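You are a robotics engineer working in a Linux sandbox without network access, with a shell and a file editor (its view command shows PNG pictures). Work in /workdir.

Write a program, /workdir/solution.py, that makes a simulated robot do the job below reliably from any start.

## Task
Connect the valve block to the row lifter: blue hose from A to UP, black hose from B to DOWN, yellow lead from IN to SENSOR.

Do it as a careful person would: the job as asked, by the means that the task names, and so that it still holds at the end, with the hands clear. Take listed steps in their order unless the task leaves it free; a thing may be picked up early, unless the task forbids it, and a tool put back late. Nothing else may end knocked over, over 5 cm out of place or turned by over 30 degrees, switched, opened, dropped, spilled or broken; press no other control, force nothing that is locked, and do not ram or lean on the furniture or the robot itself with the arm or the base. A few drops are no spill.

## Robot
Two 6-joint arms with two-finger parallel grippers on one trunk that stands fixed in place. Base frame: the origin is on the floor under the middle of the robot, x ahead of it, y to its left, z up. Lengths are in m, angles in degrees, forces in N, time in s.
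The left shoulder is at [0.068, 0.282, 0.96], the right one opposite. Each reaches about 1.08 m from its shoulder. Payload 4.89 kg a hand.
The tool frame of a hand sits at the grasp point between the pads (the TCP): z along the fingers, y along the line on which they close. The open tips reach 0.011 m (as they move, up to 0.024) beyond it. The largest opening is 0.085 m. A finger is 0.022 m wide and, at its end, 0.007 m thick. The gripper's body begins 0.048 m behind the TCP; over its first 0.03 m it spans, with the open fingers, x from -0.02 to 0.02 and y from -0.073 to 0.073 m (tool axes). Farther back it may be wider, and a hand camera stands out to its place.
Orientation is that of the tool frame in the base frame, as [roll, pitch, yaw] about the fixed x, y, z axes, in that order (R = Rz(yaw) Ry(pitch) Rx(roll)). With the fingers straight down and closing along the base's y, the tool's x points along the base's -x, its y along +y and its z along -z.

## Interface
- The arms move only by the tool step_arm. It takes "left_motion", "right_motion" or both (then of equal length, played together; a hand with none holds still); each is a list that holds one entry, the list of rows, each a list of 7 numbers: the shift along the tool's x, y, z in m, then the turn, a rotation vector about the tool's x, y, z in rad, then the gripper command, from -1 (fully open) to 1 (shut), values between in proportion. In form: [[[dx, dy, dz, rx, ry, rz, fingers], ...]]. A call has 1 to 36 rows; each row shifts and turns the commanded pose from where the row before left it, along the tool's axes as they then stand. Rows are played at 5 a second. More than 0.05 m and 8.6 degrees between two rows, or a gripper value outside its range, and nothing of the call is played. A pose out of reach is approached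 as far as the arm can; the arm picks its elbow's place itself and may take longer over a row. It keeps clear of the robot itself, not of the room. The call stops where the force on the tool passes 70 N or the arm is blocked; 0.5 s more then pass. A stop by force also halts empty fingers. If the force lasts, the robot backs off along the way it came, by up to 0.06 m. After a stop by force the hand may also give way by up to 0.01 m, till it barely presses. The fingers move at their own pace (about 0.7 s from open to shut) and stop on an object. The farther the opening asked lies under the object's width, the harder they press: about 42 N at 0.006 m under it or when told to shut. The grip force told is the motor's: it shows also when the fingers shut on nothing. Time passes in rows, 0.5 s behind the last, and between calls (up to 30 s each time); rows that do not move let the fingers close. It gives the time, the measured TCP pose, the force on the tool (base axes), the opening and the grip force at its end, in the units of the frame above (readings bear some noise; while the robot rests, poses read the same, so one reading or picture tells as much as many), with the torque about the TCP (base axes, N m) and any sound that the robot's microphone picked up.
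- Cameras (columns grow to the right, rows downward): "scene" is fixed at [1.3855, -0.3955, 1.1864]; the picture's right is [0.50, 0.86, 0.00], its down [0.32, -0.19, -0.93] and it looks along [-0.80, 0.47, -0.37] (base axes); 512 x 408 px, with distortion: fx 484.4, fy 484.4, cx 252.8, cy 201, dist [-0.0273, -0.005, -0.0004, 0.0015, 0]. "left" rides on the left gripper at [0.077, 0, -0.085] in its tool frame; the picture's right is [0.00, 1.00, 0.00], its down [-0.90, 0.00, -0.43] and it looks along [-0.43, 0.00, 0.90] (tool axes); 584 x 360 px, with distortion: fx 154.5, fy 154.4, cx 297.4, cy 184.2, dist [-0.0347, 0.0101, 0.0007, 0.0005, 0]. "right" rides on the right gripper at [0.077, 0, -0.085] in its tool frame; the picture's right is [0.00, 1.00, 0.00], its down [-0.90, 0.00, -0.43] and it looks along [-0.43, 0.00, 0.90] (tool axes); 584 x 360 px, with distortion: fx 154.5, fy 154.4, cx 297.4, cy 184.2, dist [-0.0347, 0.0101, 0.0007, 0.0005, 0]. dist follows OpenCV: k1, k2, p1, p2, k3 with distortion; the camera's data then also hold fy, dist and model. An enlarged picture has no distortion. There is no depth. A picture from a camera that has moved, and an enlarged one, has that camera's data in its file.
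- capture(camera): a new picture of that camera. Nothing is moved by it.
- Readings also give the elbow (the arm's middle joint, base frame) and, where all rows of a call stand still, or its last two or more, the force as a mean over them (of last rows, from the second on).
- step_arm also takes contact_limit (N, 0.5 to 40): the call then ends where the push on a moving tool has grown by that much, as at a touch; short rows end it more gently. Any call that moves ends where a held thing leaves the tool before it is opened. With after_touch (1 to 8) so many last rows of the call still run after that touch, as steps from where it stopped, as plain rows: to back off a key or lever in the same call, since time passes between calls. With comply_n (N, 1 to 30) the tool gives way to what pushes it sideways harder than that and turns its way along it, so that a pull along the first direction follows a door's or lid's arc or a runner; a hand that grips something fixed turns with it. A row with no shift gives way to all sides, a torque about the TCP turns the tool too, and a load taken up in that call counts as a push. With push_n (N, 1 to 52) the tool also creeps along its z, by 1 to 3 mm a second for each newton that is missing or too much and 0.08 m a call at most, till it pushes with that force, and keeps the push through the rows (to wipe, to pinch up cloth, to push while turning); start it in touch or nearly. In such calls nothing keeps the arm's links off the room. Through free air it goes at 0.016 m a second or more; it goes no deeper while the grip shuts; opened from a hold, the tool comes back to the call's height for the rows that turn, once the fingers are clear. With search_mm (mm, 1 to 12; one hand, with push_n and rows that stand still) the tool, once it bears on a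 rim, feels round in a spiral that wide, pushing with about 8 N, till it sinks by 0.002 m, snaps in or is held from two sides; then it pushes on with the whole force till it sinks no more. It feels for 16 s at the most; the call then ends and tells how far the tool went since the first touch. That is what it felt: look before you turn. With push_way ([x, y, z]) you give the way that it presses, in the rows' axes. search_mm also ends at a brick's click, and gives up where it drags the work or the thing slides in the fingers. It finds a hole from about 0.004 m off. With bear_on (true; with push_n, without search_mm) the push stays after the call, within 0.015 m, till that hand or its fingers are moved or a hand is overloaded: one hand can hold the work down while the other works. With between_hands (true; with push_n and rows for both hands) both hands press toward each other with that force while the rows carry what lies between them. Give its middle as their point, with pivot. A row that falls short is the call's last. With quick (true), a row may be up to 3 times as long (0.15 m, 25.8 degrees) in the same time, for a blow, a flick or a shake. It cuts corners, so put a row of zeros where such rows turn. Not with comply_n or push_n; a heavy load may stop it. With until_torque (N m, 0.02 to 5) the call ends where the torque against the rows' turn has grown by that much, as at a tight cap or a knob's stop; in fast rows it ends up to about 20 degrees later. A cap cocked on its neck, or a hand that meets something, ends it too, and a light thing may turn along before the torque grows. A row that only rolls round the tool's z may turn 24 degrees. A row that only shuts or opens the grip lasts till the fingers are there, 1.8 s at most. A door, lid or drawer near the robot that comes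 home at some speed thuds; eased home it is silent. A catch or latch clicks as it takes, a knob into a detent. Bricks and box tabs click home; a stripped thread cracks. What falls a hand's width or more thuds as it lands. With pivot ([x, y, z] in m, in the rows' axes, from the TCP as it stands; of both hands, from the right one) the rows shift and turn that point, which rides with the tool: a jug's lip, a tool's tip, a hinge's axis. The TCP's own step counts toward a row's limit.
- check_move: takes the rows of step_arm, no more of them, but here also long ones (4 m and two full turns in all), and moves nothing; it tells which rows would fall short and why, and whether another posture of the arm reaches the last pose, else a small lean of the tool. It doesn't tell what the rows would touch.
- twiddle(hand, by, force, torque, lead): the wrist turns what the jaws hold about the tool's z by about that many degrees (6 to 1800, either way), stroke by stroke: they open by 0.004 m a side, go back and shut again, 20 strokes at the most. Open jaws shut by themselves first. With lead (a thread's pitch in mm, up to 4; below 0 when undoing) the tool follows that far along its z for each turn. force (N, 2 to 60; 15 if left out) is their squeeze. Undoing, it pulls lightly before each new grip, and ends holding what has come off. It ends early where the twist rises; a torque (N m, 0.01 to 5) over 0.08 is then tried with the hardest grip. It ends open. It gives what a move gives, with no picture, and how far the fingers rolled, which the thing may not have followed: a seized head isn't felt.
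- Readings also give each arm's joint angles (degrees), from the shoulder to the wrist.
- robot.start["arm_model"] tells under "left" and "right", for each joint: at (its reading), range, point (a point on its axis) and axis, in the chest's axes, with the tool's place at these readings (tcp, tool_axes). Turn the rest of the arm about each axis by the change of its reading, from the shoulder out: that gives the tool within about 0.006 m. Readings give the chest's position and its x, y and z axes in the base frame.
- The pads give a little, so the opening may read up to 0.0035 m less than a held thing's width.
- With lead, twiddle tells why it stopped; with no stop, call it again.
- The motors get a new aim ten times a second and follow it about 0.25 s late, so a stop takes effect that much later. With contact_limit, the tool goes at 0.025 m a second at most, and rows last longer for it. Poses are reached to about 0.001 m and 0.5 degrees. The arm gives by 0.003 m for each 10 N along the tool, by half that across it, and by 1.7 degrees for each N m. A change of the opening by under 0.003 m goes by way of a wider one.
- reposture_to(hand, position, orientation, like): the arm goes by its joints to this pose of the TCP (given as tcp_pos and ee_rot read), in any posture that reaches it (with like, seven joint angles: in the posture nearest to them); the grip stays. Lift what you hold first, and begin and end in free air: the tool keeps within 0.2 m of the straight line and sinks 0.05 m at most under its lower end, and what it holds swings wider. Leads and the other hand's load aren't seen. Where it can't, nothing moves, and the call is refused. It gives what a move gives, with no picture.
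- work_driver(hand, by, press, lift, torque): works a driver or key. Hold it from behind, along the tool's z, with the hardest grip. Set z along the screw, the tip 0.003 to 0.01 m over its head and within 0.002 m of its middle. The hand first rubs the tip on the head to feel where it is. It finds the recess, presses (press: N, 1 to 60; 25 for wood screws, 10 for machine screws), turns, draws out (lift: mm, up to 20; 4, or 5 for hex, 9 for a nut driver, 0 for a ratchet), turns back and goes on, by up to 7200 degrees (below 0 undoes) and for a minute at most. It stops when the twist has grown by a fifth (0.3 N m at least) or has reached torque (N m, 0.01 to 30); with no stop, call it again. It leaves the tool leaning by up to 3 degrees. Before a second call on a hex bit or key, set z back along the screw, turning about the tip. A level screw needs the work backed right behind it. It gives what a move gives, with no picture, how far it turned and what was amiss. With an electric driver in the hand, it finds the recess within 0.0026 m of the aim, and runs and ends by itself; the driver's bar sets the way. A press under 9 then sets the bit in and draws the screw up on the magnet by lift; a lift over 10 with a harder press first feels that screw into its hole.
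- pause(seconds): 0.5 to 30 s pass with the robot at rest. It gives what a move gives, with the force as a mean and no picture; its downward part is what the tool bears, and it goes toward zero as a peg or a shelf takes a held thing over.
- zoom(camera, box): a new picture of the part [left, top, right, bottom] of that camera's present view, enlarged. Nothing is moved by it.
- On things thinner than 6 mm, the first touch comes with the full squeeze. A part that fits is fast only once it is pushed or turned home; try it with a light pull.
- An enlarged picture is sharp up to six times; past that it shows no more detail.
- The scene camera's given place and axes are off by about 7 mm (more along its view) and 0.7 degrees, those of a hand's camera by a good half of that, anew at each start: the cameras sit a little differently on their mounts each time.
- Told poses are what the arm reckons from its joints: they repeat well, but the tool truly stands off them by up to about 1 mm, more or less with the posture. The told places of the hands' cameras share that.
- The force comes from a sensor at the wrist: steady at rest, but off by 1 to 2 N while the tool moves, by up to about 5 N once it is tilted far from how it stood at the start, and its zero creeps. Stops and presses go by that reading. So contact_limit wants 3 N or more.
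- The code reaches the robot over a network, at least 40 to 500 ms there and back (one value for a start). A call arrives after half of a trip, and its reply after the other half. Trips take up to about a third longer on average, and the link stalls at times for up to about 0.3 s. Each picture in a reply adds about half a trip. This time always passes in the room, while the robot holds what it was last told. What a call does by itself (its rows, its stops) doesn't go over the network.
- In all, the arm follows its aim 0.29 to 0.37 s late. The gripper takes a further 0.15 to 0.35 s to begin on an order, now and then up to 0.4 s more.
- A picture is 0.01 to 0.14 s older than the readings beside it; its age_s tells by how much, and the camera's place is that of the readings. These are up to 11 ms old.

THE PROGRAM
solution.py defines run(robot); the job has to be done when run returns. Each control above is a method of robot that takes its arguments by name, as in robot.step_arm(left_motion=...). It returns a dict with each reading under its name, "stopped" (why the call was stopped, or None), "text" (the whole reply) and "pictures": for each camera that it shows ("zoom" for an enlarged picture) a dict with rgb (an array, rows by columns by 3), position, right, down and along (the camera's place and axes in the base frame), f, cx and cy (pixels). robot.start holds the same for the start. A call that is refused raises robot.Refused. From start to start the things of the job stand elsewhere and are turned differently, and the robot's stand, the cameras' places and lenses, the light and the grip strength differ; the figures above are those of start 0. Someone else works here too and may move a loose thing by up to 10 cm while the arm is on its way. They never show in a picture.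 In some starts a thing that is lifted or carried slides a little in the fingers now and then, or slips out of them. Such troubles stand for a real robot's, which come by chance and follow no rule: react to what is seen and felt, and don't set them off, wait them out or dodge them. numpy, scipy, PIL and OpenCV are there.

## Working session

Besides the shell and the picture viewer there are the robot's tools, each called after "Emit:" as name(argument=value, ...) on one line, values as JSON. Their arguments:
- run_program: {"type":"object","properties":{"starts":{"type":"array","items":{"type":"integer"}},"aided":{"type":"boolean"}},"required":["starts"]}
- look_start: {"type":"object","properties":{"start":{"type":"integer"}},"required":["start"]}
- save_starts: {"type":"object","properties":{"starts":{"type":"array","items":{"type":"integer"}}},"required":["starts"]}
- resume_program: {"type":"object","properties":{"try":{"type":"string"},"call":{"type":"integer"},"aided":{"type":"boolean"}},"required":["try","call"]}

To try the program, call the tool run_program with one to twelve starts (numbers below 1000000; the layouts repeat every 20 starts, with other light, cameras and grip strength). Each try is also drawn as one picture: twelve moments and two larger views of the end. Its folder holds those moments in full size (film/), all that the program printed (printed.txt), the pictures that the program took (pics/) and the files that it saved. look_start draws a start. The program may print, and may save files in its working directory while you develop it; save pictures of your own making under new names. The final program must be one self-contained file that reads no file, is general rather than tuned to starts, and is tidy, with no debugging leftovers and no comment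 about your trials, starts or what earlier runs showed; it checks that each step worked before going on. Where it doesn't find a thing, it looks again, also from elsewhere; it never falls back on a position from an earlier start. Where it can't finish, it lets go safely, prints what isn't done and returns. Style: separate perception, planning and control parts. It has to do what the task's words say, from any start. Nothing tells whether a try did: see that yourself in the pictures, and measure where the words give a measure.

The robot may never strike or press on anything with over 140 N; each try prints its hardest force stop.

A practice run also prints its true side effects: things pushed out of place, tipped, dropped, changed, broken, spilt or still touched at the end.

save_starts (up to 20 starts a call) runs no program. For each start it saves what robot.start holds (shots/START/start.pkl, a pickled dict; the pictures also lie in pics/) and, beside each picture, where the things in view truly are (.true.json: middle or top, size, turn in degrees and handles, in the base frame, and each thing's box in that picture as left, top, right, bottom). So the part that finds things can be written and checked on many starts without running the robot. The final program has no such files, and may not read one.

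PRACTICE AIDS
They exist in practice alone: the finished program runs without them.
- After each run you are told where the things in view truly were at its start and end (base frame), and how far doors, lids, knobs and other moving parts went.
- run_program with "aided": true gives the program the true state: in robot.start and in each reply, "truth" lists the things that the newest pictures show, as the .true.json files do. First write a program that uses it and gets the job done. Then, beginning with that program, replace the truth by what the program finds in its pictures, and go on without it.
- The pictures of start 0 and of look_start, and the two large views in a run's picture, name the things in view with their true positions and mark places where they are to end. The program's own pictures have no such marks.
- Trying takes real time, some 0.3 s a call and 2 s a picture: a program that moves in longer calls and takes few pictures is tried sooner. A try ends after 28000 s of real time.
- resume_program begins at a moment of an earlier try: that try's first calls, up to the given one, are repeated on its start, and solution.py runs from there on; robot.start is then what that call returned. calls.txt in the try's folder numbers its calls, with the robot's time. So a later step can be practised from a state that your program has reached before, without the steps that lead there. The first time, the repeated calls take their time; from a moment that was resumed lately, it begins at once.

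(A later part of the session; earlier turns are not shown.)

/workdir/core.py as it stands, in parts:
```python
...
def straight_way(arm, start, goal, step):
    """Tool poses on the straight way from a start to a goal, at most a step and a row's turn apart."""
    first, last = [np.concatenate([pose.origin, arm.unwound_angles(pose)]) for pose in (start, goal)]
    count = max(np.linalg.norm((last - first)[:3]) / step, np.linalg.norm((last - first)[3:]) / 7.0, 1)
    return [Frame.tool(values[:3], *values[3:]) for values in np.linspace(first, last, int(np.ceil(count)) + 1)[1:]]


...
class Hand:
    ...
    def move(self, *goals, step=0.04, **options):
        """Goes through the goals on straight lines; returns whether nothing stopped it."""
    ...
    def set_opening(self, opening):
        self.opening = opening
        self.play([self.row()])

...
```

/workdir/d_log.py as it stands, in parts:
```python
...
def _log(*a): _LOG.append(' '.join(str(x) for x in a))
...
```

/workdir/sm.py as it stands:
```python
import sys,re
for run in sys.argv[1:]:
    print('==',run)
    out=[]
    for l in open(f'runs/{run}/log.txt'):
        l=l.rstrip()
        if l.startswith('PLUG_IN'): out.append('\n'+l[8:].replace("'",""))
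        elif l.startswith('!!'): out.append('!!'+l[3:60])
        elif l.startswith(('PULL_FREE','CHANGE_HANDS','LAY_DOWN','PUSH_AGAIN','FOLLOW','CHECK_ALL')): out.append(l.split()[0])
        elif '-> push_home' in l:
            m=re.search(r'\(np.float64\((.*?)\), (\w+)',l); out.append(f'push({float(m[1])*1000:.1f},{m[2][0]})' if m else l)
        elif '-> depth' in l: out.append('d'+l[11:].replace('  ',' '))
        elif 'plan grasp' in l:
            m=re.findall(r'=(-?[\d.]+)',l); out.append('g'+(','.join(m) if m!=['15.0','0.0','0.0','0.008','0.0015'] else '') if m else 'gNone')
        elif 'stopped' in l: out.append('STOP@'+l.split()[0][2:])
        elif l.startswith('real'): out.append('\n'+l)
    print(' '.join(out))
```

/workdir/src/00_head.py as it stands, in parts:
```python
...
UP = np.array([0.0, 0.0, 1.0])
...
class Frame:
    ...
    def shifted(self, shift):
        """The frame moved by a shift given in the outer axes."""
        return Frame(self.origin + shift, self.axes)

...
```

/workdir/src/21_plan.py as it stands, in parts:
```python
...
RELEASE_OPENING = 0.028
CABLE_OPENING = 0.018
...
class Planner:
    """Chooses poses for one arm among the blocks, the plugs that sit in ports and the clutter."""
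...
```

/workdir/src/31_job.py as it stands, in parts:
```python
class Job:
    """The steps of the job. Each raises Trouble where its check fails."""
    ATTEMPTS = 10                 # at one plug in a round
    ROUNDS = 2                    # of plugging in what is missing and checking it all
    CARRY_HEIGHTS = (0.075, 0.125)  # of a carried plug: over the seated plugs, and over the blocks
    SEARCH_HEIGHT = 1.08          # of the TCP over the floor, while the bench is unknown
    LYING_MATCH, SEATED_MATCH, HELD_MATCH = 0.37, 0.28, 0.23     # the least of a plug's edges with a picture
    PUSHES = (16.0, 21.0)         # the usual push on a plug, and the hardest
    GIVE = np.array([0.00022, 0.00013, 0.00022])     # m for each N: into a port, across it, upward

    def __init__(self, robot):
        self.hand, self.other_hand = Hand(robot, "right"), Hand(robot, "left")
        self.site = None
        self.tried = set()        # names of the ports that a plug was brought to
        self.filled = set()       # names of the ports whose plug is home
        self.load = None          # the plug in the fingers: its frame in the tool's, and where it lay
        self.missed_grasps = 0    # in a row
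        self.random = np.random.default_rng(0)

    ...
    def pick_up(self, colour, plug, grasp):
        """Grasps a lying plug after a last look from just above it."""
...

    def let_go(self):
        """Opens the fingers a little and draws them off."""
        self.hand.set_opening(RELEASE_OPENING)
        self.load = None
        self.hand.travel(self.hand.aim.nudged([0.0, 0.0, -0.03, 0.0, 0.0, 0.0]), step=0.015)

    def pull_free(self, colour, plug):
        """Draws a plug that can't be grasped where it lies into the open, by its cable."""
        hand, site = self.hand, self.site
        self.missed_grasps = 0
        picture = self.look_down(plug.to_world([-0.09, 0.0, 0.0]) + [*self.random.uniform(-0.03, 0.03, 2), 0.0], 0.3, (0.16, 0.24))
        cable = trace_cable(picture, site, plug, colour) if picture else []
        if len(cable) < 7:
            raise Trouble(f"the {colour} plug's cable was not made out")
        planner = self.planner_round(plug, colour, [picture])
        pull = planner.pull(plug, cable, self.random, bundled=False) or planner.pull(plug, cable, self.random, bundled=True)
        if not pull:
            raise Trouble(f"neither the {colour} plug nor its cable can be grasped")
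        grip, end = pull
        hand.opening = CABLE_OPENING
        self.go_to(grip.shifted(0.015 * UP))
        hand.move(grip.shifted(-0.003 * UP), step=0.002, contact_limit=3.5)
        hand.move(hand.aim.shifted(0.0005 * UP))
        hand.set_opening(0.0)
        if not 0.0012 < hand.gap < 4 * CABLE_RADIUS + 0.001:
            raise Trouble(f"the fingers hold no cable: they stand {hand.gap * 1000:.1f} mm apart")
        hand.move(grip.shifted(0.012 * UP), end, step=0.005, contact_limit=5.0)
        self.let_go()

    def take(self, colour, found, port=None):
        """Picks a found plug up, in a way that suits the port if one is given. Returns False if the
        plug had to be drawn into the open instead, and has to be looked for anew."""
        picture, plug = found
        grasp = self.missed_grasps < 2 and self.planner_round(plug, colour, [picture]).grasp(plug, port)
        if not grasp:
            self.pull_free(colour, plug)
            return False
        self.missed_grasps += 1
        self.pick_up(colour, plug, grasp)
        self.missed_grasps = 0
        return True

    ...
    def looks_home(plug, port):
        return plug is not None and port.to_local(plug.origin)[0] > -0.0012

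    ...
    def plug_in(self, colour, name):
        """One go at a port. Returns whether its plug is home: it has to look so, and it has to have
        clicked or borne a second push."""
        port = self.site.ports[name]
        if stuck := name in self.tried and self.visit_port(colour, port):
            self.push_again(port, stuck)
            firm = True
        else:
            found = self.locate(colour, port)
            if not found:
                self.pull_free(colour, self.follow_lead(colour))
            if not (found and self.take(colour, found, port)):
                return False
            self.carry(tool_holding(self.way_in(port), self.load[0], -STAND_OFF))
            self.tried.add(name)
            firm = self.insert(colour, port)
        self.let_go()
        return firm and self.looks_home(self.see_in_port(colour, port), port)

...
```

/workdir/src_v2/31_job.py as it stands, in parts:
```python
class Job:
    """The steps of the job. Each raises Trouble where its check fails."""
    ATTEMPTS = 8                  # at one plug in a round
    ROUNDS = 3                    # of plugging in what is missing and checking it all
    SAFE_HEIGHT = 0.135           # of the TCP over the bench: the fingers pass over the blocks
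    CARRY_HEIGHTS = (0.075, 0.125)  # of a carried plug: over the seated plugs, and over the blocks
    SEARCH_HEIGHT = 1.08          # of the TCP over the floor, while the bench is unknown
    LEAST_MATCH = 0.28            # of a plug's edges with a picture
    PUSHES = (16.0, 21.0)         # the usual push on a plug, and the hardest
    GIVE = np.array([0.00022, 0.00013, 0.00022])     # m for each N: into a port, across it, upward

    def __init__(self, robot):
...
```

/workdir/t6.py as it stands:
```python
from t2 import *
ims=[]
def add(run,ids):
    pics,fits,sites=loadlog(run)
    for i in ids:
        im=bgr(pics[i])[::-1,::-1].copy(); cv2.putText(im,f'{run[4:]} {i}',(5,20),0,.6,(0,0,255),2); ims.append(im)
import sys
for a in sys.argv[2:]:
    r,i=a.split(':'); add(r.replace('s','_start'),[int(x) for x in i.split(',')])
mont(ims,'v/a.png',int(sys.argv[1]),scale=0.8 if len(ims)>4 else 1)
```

View /workdir/runs/016_start22/film.png

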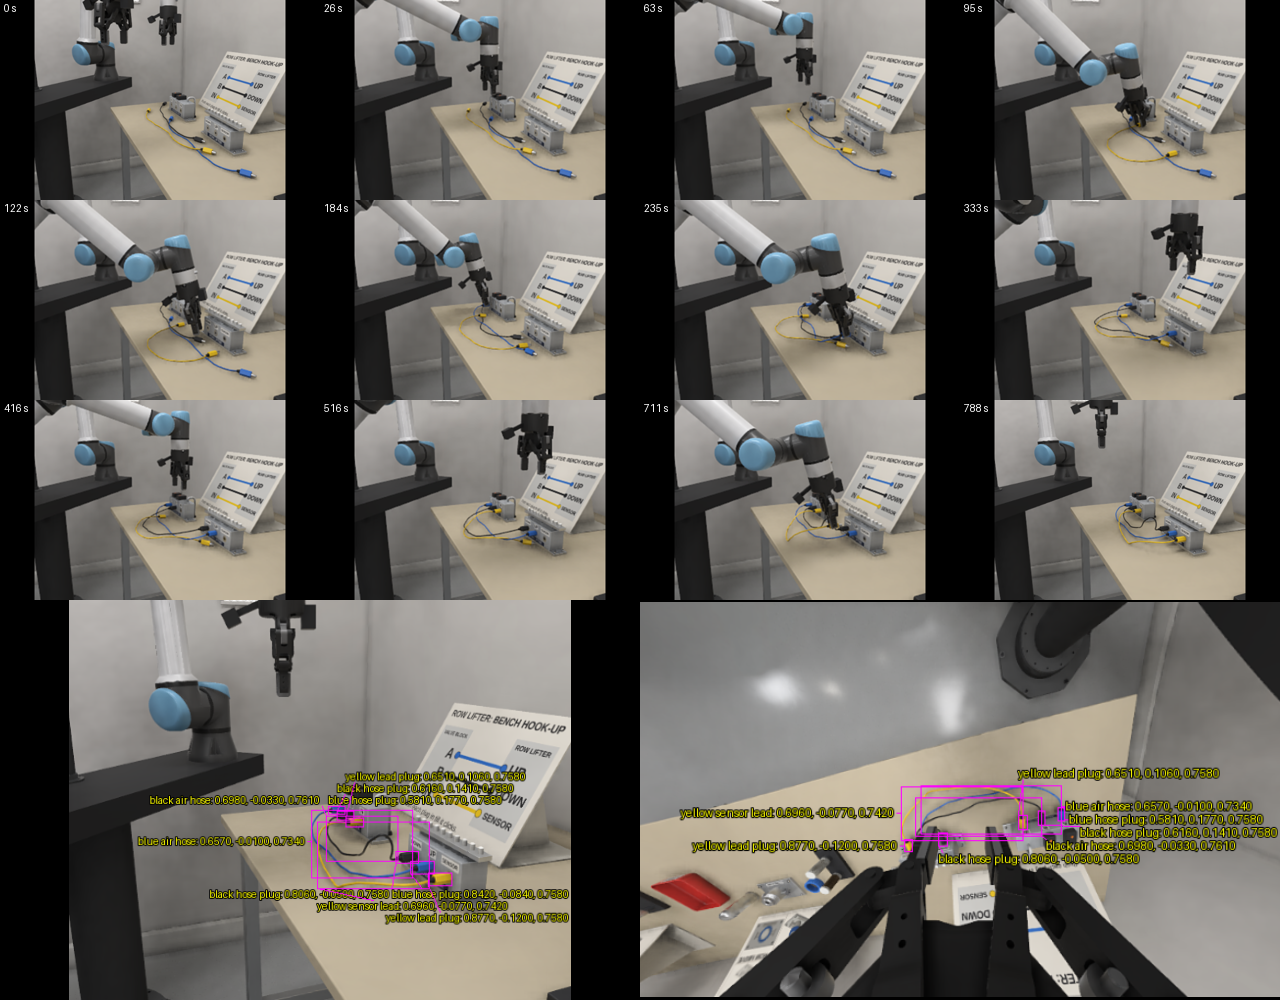

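```bash
cd /workdir && for s in 22 52 29; do echo == $s; grep -E 'PLUG_IN|CHECK_ALL|fit see_in_port|find yellow|trace|FOLLOW' runs/016_start$s/log.txt | cut -c1-80 | uniq -w 33 | tail -42 | awk '{printf "%s | ", $0}' | sed 's/   //g;s/fit see_in_port/P/g'; echo; done
```

```text
== 22
PLUG_IN ['yellow', 'IN'] | find yellow pic 42 ['B(-58,145,7.5 h5)'] | find yellow pic 43 ['B(-57,145,7.5 h5)'] | trace pic 44 76 | PLUG_IN ['yellow', 'IN'] | find yellow pic 45 ['B(-86,58,7.5 h45)', 'B(-10,-156,7.5 h-5)'] | find yellow pic 46 ['B(-82,62,7.5 h45)'] | find yellow pic 47 ['B(-82,60,7.5 h45)'] | P yellow pic50 m=0.57 B(0,111,37.7 h-1) | vs guess [3.5, 0.6, - | PLUG_IN ['yellow', 'SENSOR'] | find yellow pic 51 [] | find yellow pic 52 [] | find yellow pic 53 ['B(-14,-164,7.5 h-25)'] | find yellow pic 54 ['B(-16,-160,7.5 h-25)'] | find yellow pic 55 [] | find yellow pic 56 [] | find yellow pic 57 ['B(-16,-162,7.5 h-25)'] | find yellow pic 58 ['B(-16,-161,7.5 h-25)'] | FOLLOW_LEAD ['yellow'] | trace pic 59 83 | trace pic 60 76 | PLUG_IN ['yellow', 'SENSOR'] | find yellow pic 61 ['B(-73,-93,7.5 h-25)'] | find yellow pic 62 ['B(-71,-94,7.5 h-25)'] | PLUG_IN ['yellow', 'SENSOR'] | find yellow pic 64 ['B(-70,-96,7.5 h-25)'] | find yellow pic 65 ['B(-71,-96,7.5 h-25)'] | PLUG_IN ['yellow', 'SENSOR'] | find yellow pic 67 ['B(-70,-98,7.5 h-25)'] | find yellow pic 68 ['B(-69,-99,7.5 h-25)'] | trace pic 69 76 | PLUG_IN ['yellow', 'SENSOR'] | find yellow pic 70 ['B(-147,-92,7.5 h-15)'] | find yellow pic 71 ['B(-144,-93,7.5 h-15)'] | P yellow pic74 m=0.60 B(1,-210,37.5 h0) | vs guess [3.9, 0.4, - | CHECK_ALL [] | P yellow pic75 m=0.60 B(1,-210,37.5 h0) | vs guess [3.8, 0.3, - | P yellow pic76 m=0.59 B(0,110,37.7 h0) | vs guess [3.5, 0.1, -0 | P black pic77 m=0.59 B(-0,-110,37.7 h1) | vs guess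 [2.7, -0.1,  | P black pic78 m=0.55 B(0,160,37.4 h1) | vs guess [3.3, 0.1, -0. | P blue pic79 m=0.52 B(1,-160,37.5 h-0) | vs guess [3.7, 0.2, -0 | P blue pic80 m=0.54 B(0,210,37.7 h0) | vs guess [3.8, 0.2, -0.4 | 
== 52
P blue pic26 m=0.56 B(1,210,37.2 h-1) | vs guess [4.1, 0.4, -0. | PLUG_IN ['blue', 'UP'] | trace pic 29 76 | PLUG_IN ['blue', 'UP'] | P blue pic34 m=0.51 B(0,-160,37.7 h0) | vs guess [3.7, 0.1, -0. | PLUG_IN ['black', 'B'] | P black pic39 m=0.57 B(1,160,37.6 h-0) | vs guess [3.8, 0.2, -0 | PLUG_IN ['black', 'DOWN'] | P black pic45 m=0.59 B(1,-110,37.6 h-0) | vs guess [3.9, 0.1, - | PLUG_IN ['yellow', 'IN'] | find yellow pic 46 ['B(-13,109,7.5 h25)'] | find yellow pic 47 ['B(-14,109,7.5 h25)'] | PLUG_IN ['yellow', 'IN'] | P yellow pic50 m=0.55 B(-1,110,38.0 h-0) | vs guess [1.7, 0.2,  | P yellow pic51 m=0.55 B(0,110,37.8 h-0) | vs guess [3.2, -0.0,  | PLUG_IN ['yellow', 'SENSOR'] | find yellow pic 52 ['B(-31,-220,7.5 h-115)'] | find yellow pic 53 ['B(-31,-218,7.5 h-115)'] | trace pic 54 39 | PLUG_IN ['yellow', 'SENSOR'] | find yellow pic 55 ['B(-31,-220,7.5 h-115)'] | find yellow pic 56 ['B(-31,-218,7.5 h-115)'] | trace pic 57 76 | PLUG_IN ['yellow', 'SENSOR'] | find yellow pic 58 ['B(-121,-91,7.5 h-125)'] | find yellow pic 59 ['B(-120,-89,7.5 h-125)'] | PLUG_IN ['yellow', 'SENSOR'] | find yellow pic 61 ['B(-119,-87,7.5 h-135)'] | find yellow pic 62 ['B(-121,-94,7.5 h-125)'] | PLUG_IN ['yellow', 'SENSOR'] | find yellow pic 64 ['B(-120,-99,7.5 h-125)'] | find yellow pic 65 ['B(-121,-102,7.5 h-125)'] | PLUG_IN ['yellow', 'SENSOR'] | P yellow pic69 m=0.56 B(-3,-210,37.5 h-1) | vs guess [-0.0, 0.3 | P yellow pic70 m=0.56 B(0,-210,37.3 h-0) | vs guess [3.5, 0.1,  | CHECK_ALL [] | P yellow pic71 m=0.57 B(-0,-210,37.3 h-0) | vs guess [3.2, 0.2, | P yellow pic72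 m=0.56 B(0,110,37.9 h0) | vs guess [3.0, -0.1, - | P black pic73 m=0.59 B(-0,-110,37.8 h1) | vs guess [3.3, -0.0,  | P black pic74 m=0.54 B(1,160,37.4 h1) | vs guess [3.3, 0.2, -0. | P blue pic75 m=0.50 B(0,-160,37.6 h0) | vs guess [3.5, -0.0, -0 | P blue pic76 m=0.55 B(1,210,37.3 h1) | vs guess [4.0, -0.1, -0. | 
== 29
PLUG_IN ['blue', 'UP'] | P blue pic26 m=0.57 B(1,-160,37.2 h-1) | vs guess [3.8, 0.3, -0 | PLUG_IN ['black', 'B'] | P black pic32 m=0.57 B(0,160,37.1 h-0) | vs guess [3.6, -0.0, - | PLUG_IN ['black', 'DOWN'] | trace pic 35 76 | PLUG_IN ['black', 'DOWN'] | P black pic40 m=0.61 B(1,-110,37.3 h0) | vs guess [3.9, 0.2, -0 | PLUG_IN ['yellow', 'IN'] | find yellow pic 41 [] | find yellow pic 42 ['B(-11,-251,7.5 h-35)', 'B(43,40,7.5 h-35)'] | find yellow pic 43 ['B(42,39,7.5 h-35)'] | trace pic 44 70 | PLUG_IN ['yellow', 'IN'] | find yellow pic 45 ['B(-170,125,7.5 h-25)'] | find yellow pic 46 ['B(-168,123,7.5 h-25)'] | P yellow pic49 m=0.59 B(0,110,37.6 h-0) | vs guess [3.6, -0.2,  | PLUG_IN ['yellow', 'SENSOR'] | find yellow pic 50 ['B(-24,-182,7.5 h-55)'] | find yellow pic 51 ['B(-23,-182,7.5 h-55)'] | trace pic 52 76 | PLUG_IN ['yellow', 'SENSOR'] | find yellow pic 53 ['B(-70,-70,7.5 h5)'] | find yellow pic 54 ['B(-71,-67,7.5 h15)'] | P yellow pic57 m=0.60 B(2,-210,37.4 h-0) | vs guess [4.2, 0.2,  | CHECK_ALL [] | P yellow pic58 m=0.58 B(1,-210,37.4 h-0) | vs guess [3.8, -0.1, | P yellow pic59 m=0.60 B(0,110,37.5 h-0) | vs guess [3.8, -0.0,  | P black pic60 m=0.61 B(-2,-110,37.1 h-0) | vs guess [0.3, 0.3,  | P black pic61 m=0.55 B(-0,160,37.0 h-0) | vs guess [3.2, 0.0, - | P blue pic62 m=0.52 B(1,-160,37.0 h-2) | vs guess [4.2, 0.4, -1 | P blue pic63 m=0.60 B(0,210,37.5 h1) | vs guess [3.6, -0.0, -0. | PLUG_IN ['black', 'DOWN'] | P black pic64 m=0.61 B(-2,-110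,37.0 h-0) | vs guess [0.3, 0.3,  | P black pic65 m=0.62 B(2,-110,37.2 h-0) | vs guess [4.4, 0.2, - | CHECK_ALL [] | P yellow pic66 m=0.59 B(1,-210,37.6 h-0) | vs guess [3.7, 0.3,  | P yellow pic67 m=0.60 B(1,110,37.4 h-0) | vs guess [3.8, -0.1,  | P black pic68 m=0.63 B(2,-110,36.9 h-0) | vs guess [4.4, 0.2, - | P black pic69 m=0.56 B(0,160,36.8 h-0) | vs guess [3.3, 0.1, -1 | P blue pic70 m=0.53 B(1,-160,37.0 h-2) | vs guess [4.1, 0.4, -1 | P blue pic71 m=0.59 B(1,210,37.2 h1) | vs guess [3.9, -0.3, -0. | 
```

```bash
cd /workdir && python3 t6.py 4 016s22:76,54,59,63,66,69,70,75 016s52:71,54,57,60,63,66 016s29:40,60; grep -A28 -E 'plan grasp' runs/016_start22/log.txt | sed -n '/t=58[0-9]/,/t=61[0-9]/p' | cut -c1-150 | head -24;  sed -n '/t=548/,/t=56[0-9]/p' runs/016_start29/log.txt | cut -c1-150
```

```text
  t=582.4 r n=9 [] [-89.1, -86.4, 57.3] h=-28.1 t=7.9 F=[0.1, -0.8, 0.1] gap=0.0333 miss=0.9  
  t=583.8 r n=3 [] [-88.6, -86.1, 58.5] h=-28.1 t=8.0 F=[0.3, -0.8, 0.0] gap=0.0333 miss=0.5  
   fit pick_up yellow pic63 m=0.64 B(-73,-95,7.5 h-28) | vs guess [-0.2, 0.0, -0.4] [0.5, 1.4, 0.0]
  t=587.4 r n=10 ['cont'] [-88.7, -85.4, 30.4] h=-28.1 t=8.0 F=[0.4, -1.3, 0.1] gap=0.0333 miss=0.8  
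  t=588.9 r n=1 [] [-88.8, -85.5, 31.4] h=-28.1 t=8.0 F=[0.2, -0.9, 2.3] gap=0.0168 miss=1.5  
CARRY []
  t=596.2 r n=51 ['cont'] [-60.0, -160.3, 97.5] h=-9.8 t=8.2 F=[-0.1, 2.2, -1.7] gap=0.0155 miss=0.0 stopped in row 33 (right hand): the force on the 
  t=598.1 r n=42 ['cont'] [-60.2, -158.6, 112.5] h=-9.0 t=8.2 F=[0.9, 3.9, -3.3] gap=0.0152 miss=0.0 stopped in row 6 (right hand): the force on the t
!! carry the plug could not be carried to its place
!! plug_in the plug could not be carried to its place
FREE_HAND []
LAY_DOWN []
CARRY []
  t=605.5 r n=33 ['cont'] [-89.1, -89.7, 44.0] h=-28.3 t=8.9 F=[0.4, -1.0, 0.2] gap=0.0152 miss=3.8  
  t=607.9 r n=9 ['cont'] [-88.8, -90.0, 34.1] h=-28.3 t=8.9 F=[0.7, -1.1, 0.6] gap=0.0152 miss=0.0 stopped in row 9 (right hand): the force on the too
LET_GO []
  t=609.4 r n=1 [] [-88.8, -90.0, 34.1] h=-28.3 t=8.9 F=[0.4, -1.2, 0.1] gap=0.0284 miss=0.0  
  t=611.2 r n=5 [] [-93.2, -87.7, 63.4] h=-28.3 t=8.9 F=[0.2, -0.6, -0.6] gap=0.0284 miss=0.5  
  t=548.1 r n=12 ['cont'] [-101.0, -74.5, 29.3] h=-75.9 t=5.2 F=[-0.1, -0.8, 1.4] gap=0.018 miss=0.0 stopped in row 9 (right hand): the force on the t
  t=549.6 r n=3 [] [-101.1, -74.5, 29.7] h=-75.9 t=5.2 F=[-0.1, -0.8, 0.5] gap=0.018 miss=0.1  
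  t=551.4 r n=1 [] [-101.4, -74.6, 29.9] h=-75.9 t=5.2 F=[-0.6, -1.1, 0.0] gap=0.0024 miss=0.4  
  t=557.2 r n=34 ['cont'] [-191.4, -24.5, 37.4] h=-49.4 t=5.1 F=[2.1, -1.1, -0.6] gap=0.0024 miss=0.0 stopped in row 25 (right hand): the force on the
LET_GO []
  t=559.0 r n=1 [] [-189.8, -25.0, 37.8] h=-48.8 t=4.8 F=[3.6, -1.3, 0.0] gap=0.0279 miss=1.7  
  t=560.9 r n=5 [] [-191.5, -23.7, 66.8] h=-48.8 t=4.9 F=[5.9, -3.1, -1.5] gap=0.0279 miss=2.2  
```

View /workdir/v/a.png

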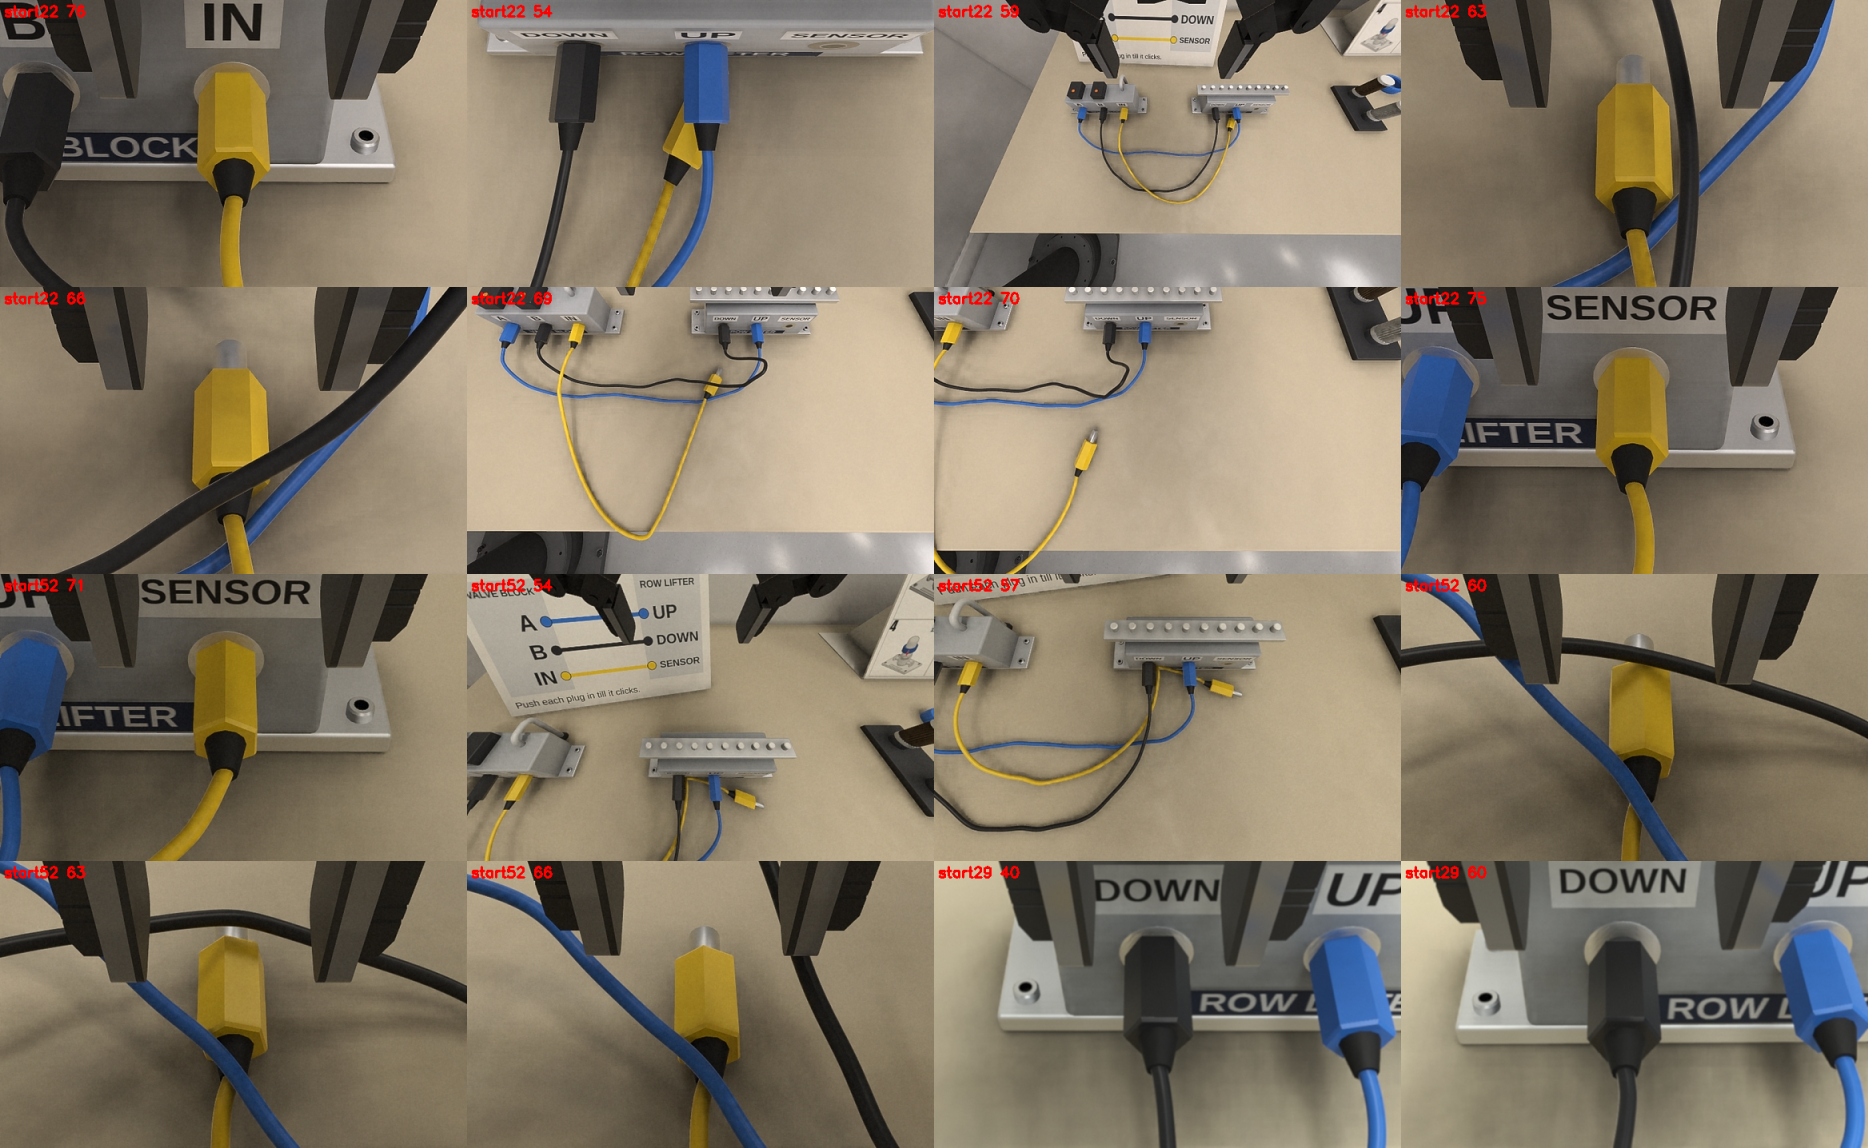

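```bash
cd /workdir && python3 - <<'E'
def sub(f,a,b):
    s=open(f).read(); assert s.count(a)==1,(f,a); open(f,'w').write(s.replace(a,b))
H,P,L,J='src/00_head.py','src/12_plugs.py','src/21_plan.py','src/31_job.py'
s=open(J).read().replace('missed_grasps','failed_grasps'); open(J,'w').write(s)
sub(J,'''        self.failed_grasps = 0    # in a row
''','''        self.failed_grasps = 0    # in a row; a grasp fails unless it gets the plug to its place
''')
sub(J,'''        self.pick_up(colour, plug, grasp)
        self.failed_grasps = 0
        return True''','''        self.pick_up(colour, plug, grasp)
        return True''')
sub(J,'''            self.tried.add(name)
''','''            self.failed_grasps = 0
            self.tried.add(name)
''')
sub(J,'ROUNDS = 2 ','ROUNDS = 3 ')
sub(J,'> -0.0012','> -0.0008')
sub(J,'''        hand.move(grip.shifted(0.012 * UP), end, step=0.005, contact_limit=5.0)
        self.let_go()
''','''        lifted = grip.shifted(0.012 * UP)
        if not hand.move(lifted, end, step=0.005, contact_limit=5.0):
            hand.move(straight_way(hand.arm, hand.aim, lifted, 0.02)[0], step=0.005)      # slackens what has snagged
        self.let_go(CABLE_OPENING)
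''')
sub(J,'''    def let_go(self):
        """Opens the fingers a little and draws them off."""
        self.hand.set_opening(RELEASE_OPENING)''','''    def let_go(self, opening=RELEASE_OPENING):
        """Opens the fingers a little and draws them off."""
        self.hand.set_opening(opening)''')
E
cat > d_left.py <<'E'

_pir=Planner.ports_in_reach
def _forced(self):
    n=_pir(self); _log('ports in reach',self.arm.base[1]>0,n); return n+10*(self.arm.base[1]>0)
Planner.ports_in_reach=_forced
E
cat d_log.py >> d_left.py; ./build.sh d_left.py
```

```text
(no output)
```

Emit:
run_program(starts=[0,4,6,11])

```text
start 0: the program ran to its end; ended at 1060 s after 544 calls; force stops 0; side effects: none; picture: runs/017_start0/film.png
truly, at the start (base frame, m): blue air hose middle [0.767, 0.051, 0.722]; blue hose plug middle [0.533, 0.103, 0.727], turned 53.0 degrees; blue hose plug middle [1.004, 0.078, 0.727], turned -59.0 degrees; black air hose middle [0.712, -0.031, 0.723]; black hose plug middle [0.476, 0.017, 0.727], turned 57.0 degrees; black hose plug middle [0.95, 0.004, 0.727], turned -58.0 degrees; yellow sensor lead middle [0.627, -0.01, 0.722]; yellow lead plug middle [0.403, -0.026, 0.727], turned 57.0 degrees; yellow lead plug middle [0.857, 0.058, 0.727], turned -59.0 degrees; hook-up chart middle [0.651, 0.364, 0.853], turned 12.0 degrees
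truly, at the end (base frame, m): blue air hose middle [0.659, 0.06, 0.738]; blue hose plug middle [0.485, 0.135, 0.758], turned 0.0 degrees; blue hose plug middle [0.855, 0.136, 0.758], turned 0.0 degrees; black air hose middle [0.706, 0.063, 0.742]; black hose plug middle [0.535, 0.136, 0.758], turned 0.0 degrees; black hose plug middle [0.805, 0.135, 0.758], turned -178.0 degrees; yellow sensor lead middle [0.725, 0.062, 0.746]; yellow lead plug middle [0.585, 0.135, 0.758], turned 0.0 degrees; yellow lead plug middle [0.905, 0.136, 0.758], turned 0.0 degrees
The yellow plug for SENSOR: the fingers hold no cable: they stand 0.0 mm apart
The yellow plug for SENSOR: the plug could not be carried to its place
The black plug no longer looks home in DOWN
The blue plug no longer looks home in UP
All six plugs are home.

start 4: the program ran to its end; ended at 733 s after 365 calls; force stops 0; side effects: none; picture: runs/017_start4/film.png
truly, at the start (base frame, m): blue air hose middle [0.517, -0.218, 0.722]; blue hose plug middle [0.382, -0.021, 0.727], turned 10.0 degrees; blue hose plug middle [0.709, -0.36, 0.727], turned -102.0 degrees; black air hose middle [0.481, -0.093, 0.722]; black hose plug middle [0.351, 0.108, 0.727], turned 8.0 degrees; black hose plug middle [0.669, -0.24, 0.727], turned -104.0 degrees; yellow sensor lead middle [0.56, 0.009, 0.722]; yellow lead plug middle [0.461, 0.226, 0.727], turned 0.0 degrees; yellow lead plug middle [0.725, -0.164, 0.727], turned -112.0 degrees; hook-up chart middle [0.854, 0.114, 0.853], turned -57.0 degrees; new cartridge middle [1.01, -0.397, 0.768], turned -45.0 degrees
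truly, at the end (base frame, m): blue air hose middle [0.584, -0.084, 0.745]; blue hose plug middle [0.51, 0.107, 0.758], turned -45.0 degrees; blue hose plug middle [0.771, -0.155, 0.758], turned -45.0 degrees; black air hose middle [0.562, -0.103, 0.737]; black hose plug middle [0.545, 0.071, 0.758], turned -45.0 degrees; black hose plug middle [0.736, -0.12, 0.758], turned -45.0 degrees; yellow sensor lead middle [0.614, -0.127, 0.742]; yellow lead plug middle [0.58, 0.036, 0.758], turned -45.0 degrees; yellow lead plug middle [0.806, -0.191, 0.759], turned 134.0 degrees
All six plugs are home.

start 6: the program ran to its end; ended at 630 s after 353 calls; force stops 0; side effects: none; picture: runs/017_start6/film.png
truly, at the start (base frame, m): blue air hose middle [0.55, -0.107, 0.722]; blue hose plug middle [0.42, 0.094, 0.727], turned 9.0 degrees; blue hose plug middle [0.739, -0.254, 0.727], turned -103.0 degrees; black air hose middle [0.602, -0.052, 0.722]; black hose plug middle [0.465, 0.144, 0.727], turned 10.0 degrees; black hose plug middle [0.795, -0.193, 0.727], turned -102.0 degrees; yellow sensor lead middle [0.661, -0.015, 0.722]; yellow lead plug middle [0.515, 0.175, 0.727], turned 13.0 degrees; yellow lead plug middle [0.861, -0.146, 0.727], turned -99.0 degrees
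truly, at the end (base frame, m): blue air hose middle [0.621, 0.025, 0.736]; blue hose plug middle [0.545, 0.213, 0.758], turned -45.0 degrees; blue hose plug middle [0.807, -0.049, 0.758], turned -45.0 degrees; black air hose middle [0.597, 0.003, 0.736]; black hose plug middle [0.581, 0.177, 0.758], turned -45.0 degrees; black hose plug middle [0.771, -0.014, 0.758], turned -45.0 degrees; yellow sensor lead middle [0.67, -0.036, 0.736]; yellow lead plug middle [0.616, 0.142, 0.758], turned -45.0 degrees; yellow lead plug middle [0.842, -0.084, 0.758], turned -45.0 degrees
The black plug for DOWN: the fingers hold no plug: they stand 0.0 mm apart
The yellow plug for IN: the fingers hold no plug: they stand 0.0 mm apart
The yellow plug for SENSOR: the fingers hold no plug: they stand 0.0 mm apart
All six plugs are home.

start 11: the program ran to its end; ended at 1390 s after 760 calls; force stops 0; side effects: none; picture: runs/017_start11/film.png
truly, at the start (base frame, m): blue air hose middle [0.568, -0.077, 0.722]; blue hose plug middle [0.472, 0.142, 0.727], turned 3.0 degrees; blue hose plug middle [0.714, -0.257, 0.727], turned -109.0 degrees; black air hose middle [0.533, -0.088, 0.723]; black hose plug middle [0.365, 0.084, 0.727], turned 27.0 degrees; black hose plug middle [0.743, -0.151, 0.727], turned -63.0 degrees; yellow sensor lead middle [0.62, -0.085, 0.723]; yellow lead plug middle [0.437, 0.056, 0.727], turned 22.0 degrees; yellow lead plug middle [0.823, -0.207, 0.727], turned -104.0 degrees; hook-up chart middle [0.927, 0.198, 0.853], turned -47.0 degrees
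truly, at the end (base frame, m): blue air hose middle [0.658, -0.079, 0.736]; blue hose plug middle [0.581, 0.107, 0.758], turned -45.0 degrees; blue hose plug middle [0.842, -0.155, 0.758], turned -46.0 degrees; black air hose middle [0.631, -0.102, 0.736]; black hose plug middle [0.616, 0.071, 0.758], turned -45.0 degrees; black hose plug middle [0.807, -0.12, 0.758], turned -45.0 degrees; yellow sensor lead middle [0.647, -0.11, 0.73]; yellow lead plug middle [0.651, 0.036, 0.758], turned -45.0 degrees; yellow lead plug middle [0.78, -0.274, 0.727], turned -134.0 degrees
The yellow plug for SENSOR: the yellow plug's cable was not made out
The yellow plug for SENSOR: the yellow plug's cable was not made out
The yellow plug for SENSOR: the yellow plug's cable was not made out
The yellow plug for SENSOR: the yellow plug's cable was not made out
The yellow plug for SENSOR: the yellow plug's cable was not made out
The yellow plug for SENSOR: the yellow plug's cable was not made out
Not done: yellow to SENSOR
```

```bash
cd /workdir && python3 sm.py 017_start0 017_start4 017_start11 | cut -c1-260; grep -h 'ports in reach' runs/017_*/log.txt | tr '\n' ';'; awk '/PLUG_IN \[.yellow., .SENSOR/{n++} n>=1&&n<=4' runs/017_start11/log.txt | grep -E 'PLUG_IN|find|fit|plan|trace|!!|FOLLOW' | cut -c1-140
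```

```text
== 017_start0
g15.0,12.0,0.0,0.008,0.0015 LAY_DOWN STOP@133.2 
[blue, A] g15.0,-12.0,0.0,0.008,0.0015 push(0.6,T) d[ 0.9 0.2 -0.3] 
[blue, UP] g15.0,0.0,0.0,0.004,0.0015 push(0.7,T) d[ 0.5 0.3 -0.2] 
[black, B] g15.0,12.0,0.0,0.008,0.0015 push(1.0,T) d[ 0.8 0.1 -0.2] 
[black, DOWN] g push(0.3,T) d[ 0.6 0.4 -0. ] 
[yellow, IN] g15.0,0.0,0.0,0.008,0.0045 push(1.5,T) d[ 1.5 0.3 -0.7] 
[yellow, SENSOR] gNone PULL_FREE STOP@472.5 STOP@478.4 
[yellow, SENSOR] gNone PULL_FREE STOP@509.9 STOP@516.6 
[yellow, SENSOR] gNone PULL_FREE STOP@549.0 !!pull_free the fingers hold no cable: they stand 0.0 mm ap !!plug_in the fingers hold no cable: they stand 0.0 mm apar 
[yellow, SENSOR] gNone PULL_FREE STOP@579.9 STOP@585.3 
[yellow, SENSOR] gNone PULL_FREE STOP@614.8 STOP@620.4 
[yellow, SENSOR] gNone PULL_FREE STOP@648.9 STOP@656.6 
[yellow, SENSOR] gNone PULL_FREE STOP@686.8 STOP@693.9 
[yellow, SENSOR] gNone PULL_FREE STOP@723.4 STOP@729.1 
[yellow, SENSOR] gNone PULL_FREE STOP@765.4 STOP@770.8 
[yellow, SENSOR] g STOP@806.3 STOP@808.6 !!carry the plug could not be carried to its place !!plug_in the plug could not be carried to its place LAY_DOWN CHECK_ALL d[ 0.5 -0.2 -0.2] d[-1.  0.4 -0.1] d[ 0.5 -0.1 -0.1] d[-1.1 0.5 -0.3] d[-0.5 -0. -0.1] 
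[blue, UP] d[-0.9 0.5 -0.2] PUSH_AGAIN push(-0.1,F) d[ 0.5 0.2 -0.3] 
[black, DOWN] d[-0.8 0.3 -0.1] PUSH_AGAIN push(1.2,F) d[0.3 0.3 0.1] 
[yellow, SENSOR] gNone PULL_FREE STOP@936.7 STOP@945.7 
[yellow, SENSOR] g15.0,0.0,0.0,0.004,0.0015 STOP@967.2 push(0.5,T) d[ 0.7 0.3 -0.2] CHECK_ALL d[ 0.9 0.4 -0.4] d[ 0.7 0. -0.2] d[-0.4 0.3 -0.2] d[ 0.6 -0.1 -0.2] d[ 0.5 0.4 -0.3] d[-0.4 -0. -0.2] 
real 1548 from 15:46:27 cpu 66 rss 214
== 017_start4
g15.0,0.0,0.0,0.004,0.0015 LAY_DOWN 
[blue, A] g8.0,0.0,0.0,0.008,0.0045 push(0.1,T) d[ 0.4 0.2 -0.5] 
[blue, UP] g push(0.5,T) d[ 0.5 0.3 -0.5] 
[black, B] g push(0.8,T) d[ 0.9 0.2 -0.4] 
[black, DOWN] g push(0.3,T) d[0.2 0.1 0.1] 
[yellow, IN] g push(1.7,T) d[ 1.3 -0. -0.5] 
[yellow, SENSOR] gNone PULL_FREE STOP@525.8 
[yellow, SENSOR] g push(-4.7,F) 
[yellow, SENSOR] dNone g38.0,12.0,0.005,0.004,0.0015 push(-6.6,F) STOP@668.5 push(7.3,T) d[-0.7 0.1 -0.2] CHECK_ALL d[-0.7 0. -0.3] d[ 1.1 0.3 -0.7] d[ 0.1 0.4 -0.4] d[ 0.7 0.1 -0.6] d[ 0.6 0.1 -0.5] d[ 0.5 -0. -0.6] 
real 1042 from 15:46:27 cpu 49 rss 180
== 017_start11
g LAY_DOWN g8.0,0.0,0.0,0.008,0.0045 LAY_DOWN STOP@170.1 
[blue, A] g8.0,0.0,0.0,0.008,0.0015 push(0.3,T) d[ 0.9 -0.1 -0.9] 
[blue, UP] g push(1.1,T) d[ 1.2 -0.3 -0.4] 
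[black, B] g8.0,0.0,0.0,0.008,0.0015 push(0.2,T) d[ 1. -0.1 -1. ] 
[black, DOWN] g push(1.3,T) d[ 1.1 -0.3 -1. ] 
[yellow, IN] g push(0.5,T) d[ 0.5 0.1 -0.6] 
[yellow, SENSOR] gNone PULL_FREE STOP@470.3 
[yellow, SENSOR] gNone PULL_FREE STOP@502.3 
[yellow, SENSOR] gNone PULL_FREE STOP@536.1 
[yellow, SENSOR] gNone PULL_FREE STOP@567.1 
[yellow, SENSOR] gNone PULL_FREE STOP@599.2 
[yellow, SENSOR] gNone PULL_FREE STOP@626.7 
[yellow, SENSOR] gNone PULL_FREE !!pull_free the yellow plug's cable was not made out !!plug_in the yellow plug's cable was not made out 
[yellow, SENSOR] gNone PULL_FREE STOP@667.4 
[yellow, SENSOR] gNone PULL_FREE !!pull_free the yellow plug's cable was not made out !!plug_in the yellow plug's cable was not made out 
[yellow, SENSOR] gNone PULL_FREE !!pull_free the yellow plug's cable was not made out !!plug_in the yellow plug's cable was not made out CHECK_ALL d[ 0.3 0.1 -0.5] d[ 1.6 -0.2 -0.7] d[ 0.9 -0.1 -0.8] d[ 1.6 -0.3 -0.9] d[ 0.8 -0.1 -0.7] 
[yellow, SENSOR] gNone PULL_FREE STOP@755.3 
[yellow, SENSOR] gNone PULL_FREE !!pull_free the yellow plug's cable was not made out !!plug_in the yellow plug's cable was not made out 
[yellow, SENSOR] gNone PULL_FREE STOP@794.1 
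[yellow, SENSOR] gNone PULL_FREE !!pull_free the yellow plug's cable was not made out !!plug_in the yellow plug's cable was not made out 
[yellow, SENSOR] gNone PULL_FREE STOP@837.0 
[yellow, SENSOR] gNone PULL_FREE !!pull_free the yellow plug's cable was not made out !!plug_in the yellow plug's cable was not made out 
[yellow, SENSOR] gNone PULL_FREE STOP@882.3 
[yellow, SENSOR] gNone PULL_FREE STOP@913.5 
[yellow, SENSOR] gNone PULL_FREE STOP@942.0 
[yellow, SENSOR] gNone PULL_FREE STOP@973.7 CHECK_ALL d[ 0.3 0.2 -0.7] d[ 1.4 -0.3 -0.7] d[ 1.1 -0.2 -1. ] d[ 1. -0.1 -0.5] d[ 0.9 0. -0.7] 
[yellow, SENSOR] gNone PULL_FREE STOP@1039.0 
[yellow, SENSOR] gNone PULL_FREE STOP@1078.2 
[yellow, SENSOR] gNone PULL_FREE STOP@1107.0 
[yellow, SENSOR] gNone PULL_FREE STOP@1138.3 
[yellow, SENSOR] gNone PULL_FREE STOP@1166.6 
[yellow, SENSOR] gNone PULL_FREE STOP@1197.3 
[yellow, SENSOR] gNone PULL_FREE STOP@1230.6 
[yellow, SENSOR] gNone PULL_FREE STOP@1265.8 
[yellow, SENSOR] gNone PULL_FREE STOP@1305.1 
[yellow, SENSOR] gNone PULL_FREE STOP@1345.2 CHECK_ALL d[ 0.1 0. -0.5] d[ 1.4 -0.2 -0.8] d[ 1.1 -0.1 -1.3] d[ 1.1 -0.2 -0.8] d[ 1. -0.1 -0.8] 
real 1736 from 15:46:27 cpu 125 rss 244
ports in reach True 6;ports in reach False 6;ports in reach True 6;ports in reach False 6;ports in reach True 6;ports in reach False 6;ports in reach True 6;ports in reach False 6;PLUG_IN ['yellow', 'SENSOR']
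   find yellow pic 55 ['B(-11,-255,7.5 h-25)']
   find yellow pic 56 ['B(-12,-255,7.5 h-25)']
   fit inspect yellow pic56 m=0.68 B(-12,-253,7.7 h-20) | vs guess [-1.4, 1.9, 0.2] [0.6, -2.7, 5.4]
   plan grasp None 0.6s
   trace pic 57 76
   plan pull ['B(-99,-198,26.2 h128)', 'B(-179,-132,38.2 h141)'] 1.3s
PLUG_IN ['yellow', 'SENSOR']
   find yellow pic 58 ['B(-78,-252,7.5 h-45)']
   find yellow pic 59 ['B(-77,-254,7.5 h-45)']
   fit inspect yellow pic59 m=0.63 B(-79,-253,7.7 h-45) | vs guess [-2.3, -0.4, 0.2] [0.4, -0.5, -0.0]
   plan grasp None 0.5s
   trace pic 60 25
   plan pull ['B(-124,-207,26.2 h131)', 'B(-176,-155,38.2 h135)'] 0.9s
PLUG_IN ['yellow', 'SENSOR']
   find yellow pic 61 ['B(-139,-259,7.5 h-75)']
   find yellow pic 62 ['B(-141,-259,7.5 h-75)']
   fit inspect yellow pic62 m=0.61 B(-139,-259,6.6 h-72) | vs guess [0.2, 1.6, -0.9] [0.3, -0.6, 2.9]
   plan grasp None 0.6s
   trace pic 63 22
   plan pull ['B(-162,-180,26.6 h100)', 'B(-172,-139,38.6 h105)'] 0.7s
PLUG_IN ['yellow', 'SENSOR']
   find yellow pic 64 ['B(-143,-241,7.5 h-75)']
   find yellow pic 65 ['B(-143,-242,7.5 h-75)']
   fit inspect yellow pic65 m=0.61 B(-142,-240,6.8 h-73) | vs guess [-1.3, 0.7, -0.7] [0.1, -0.3, 2.5]
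   plan grasp None 0.5s
   trace pic 66 15
   plan pull ['B(-161,-184,26.6 h107)', 'B(-190,-153,38.6 h125)'] 0.5s
```

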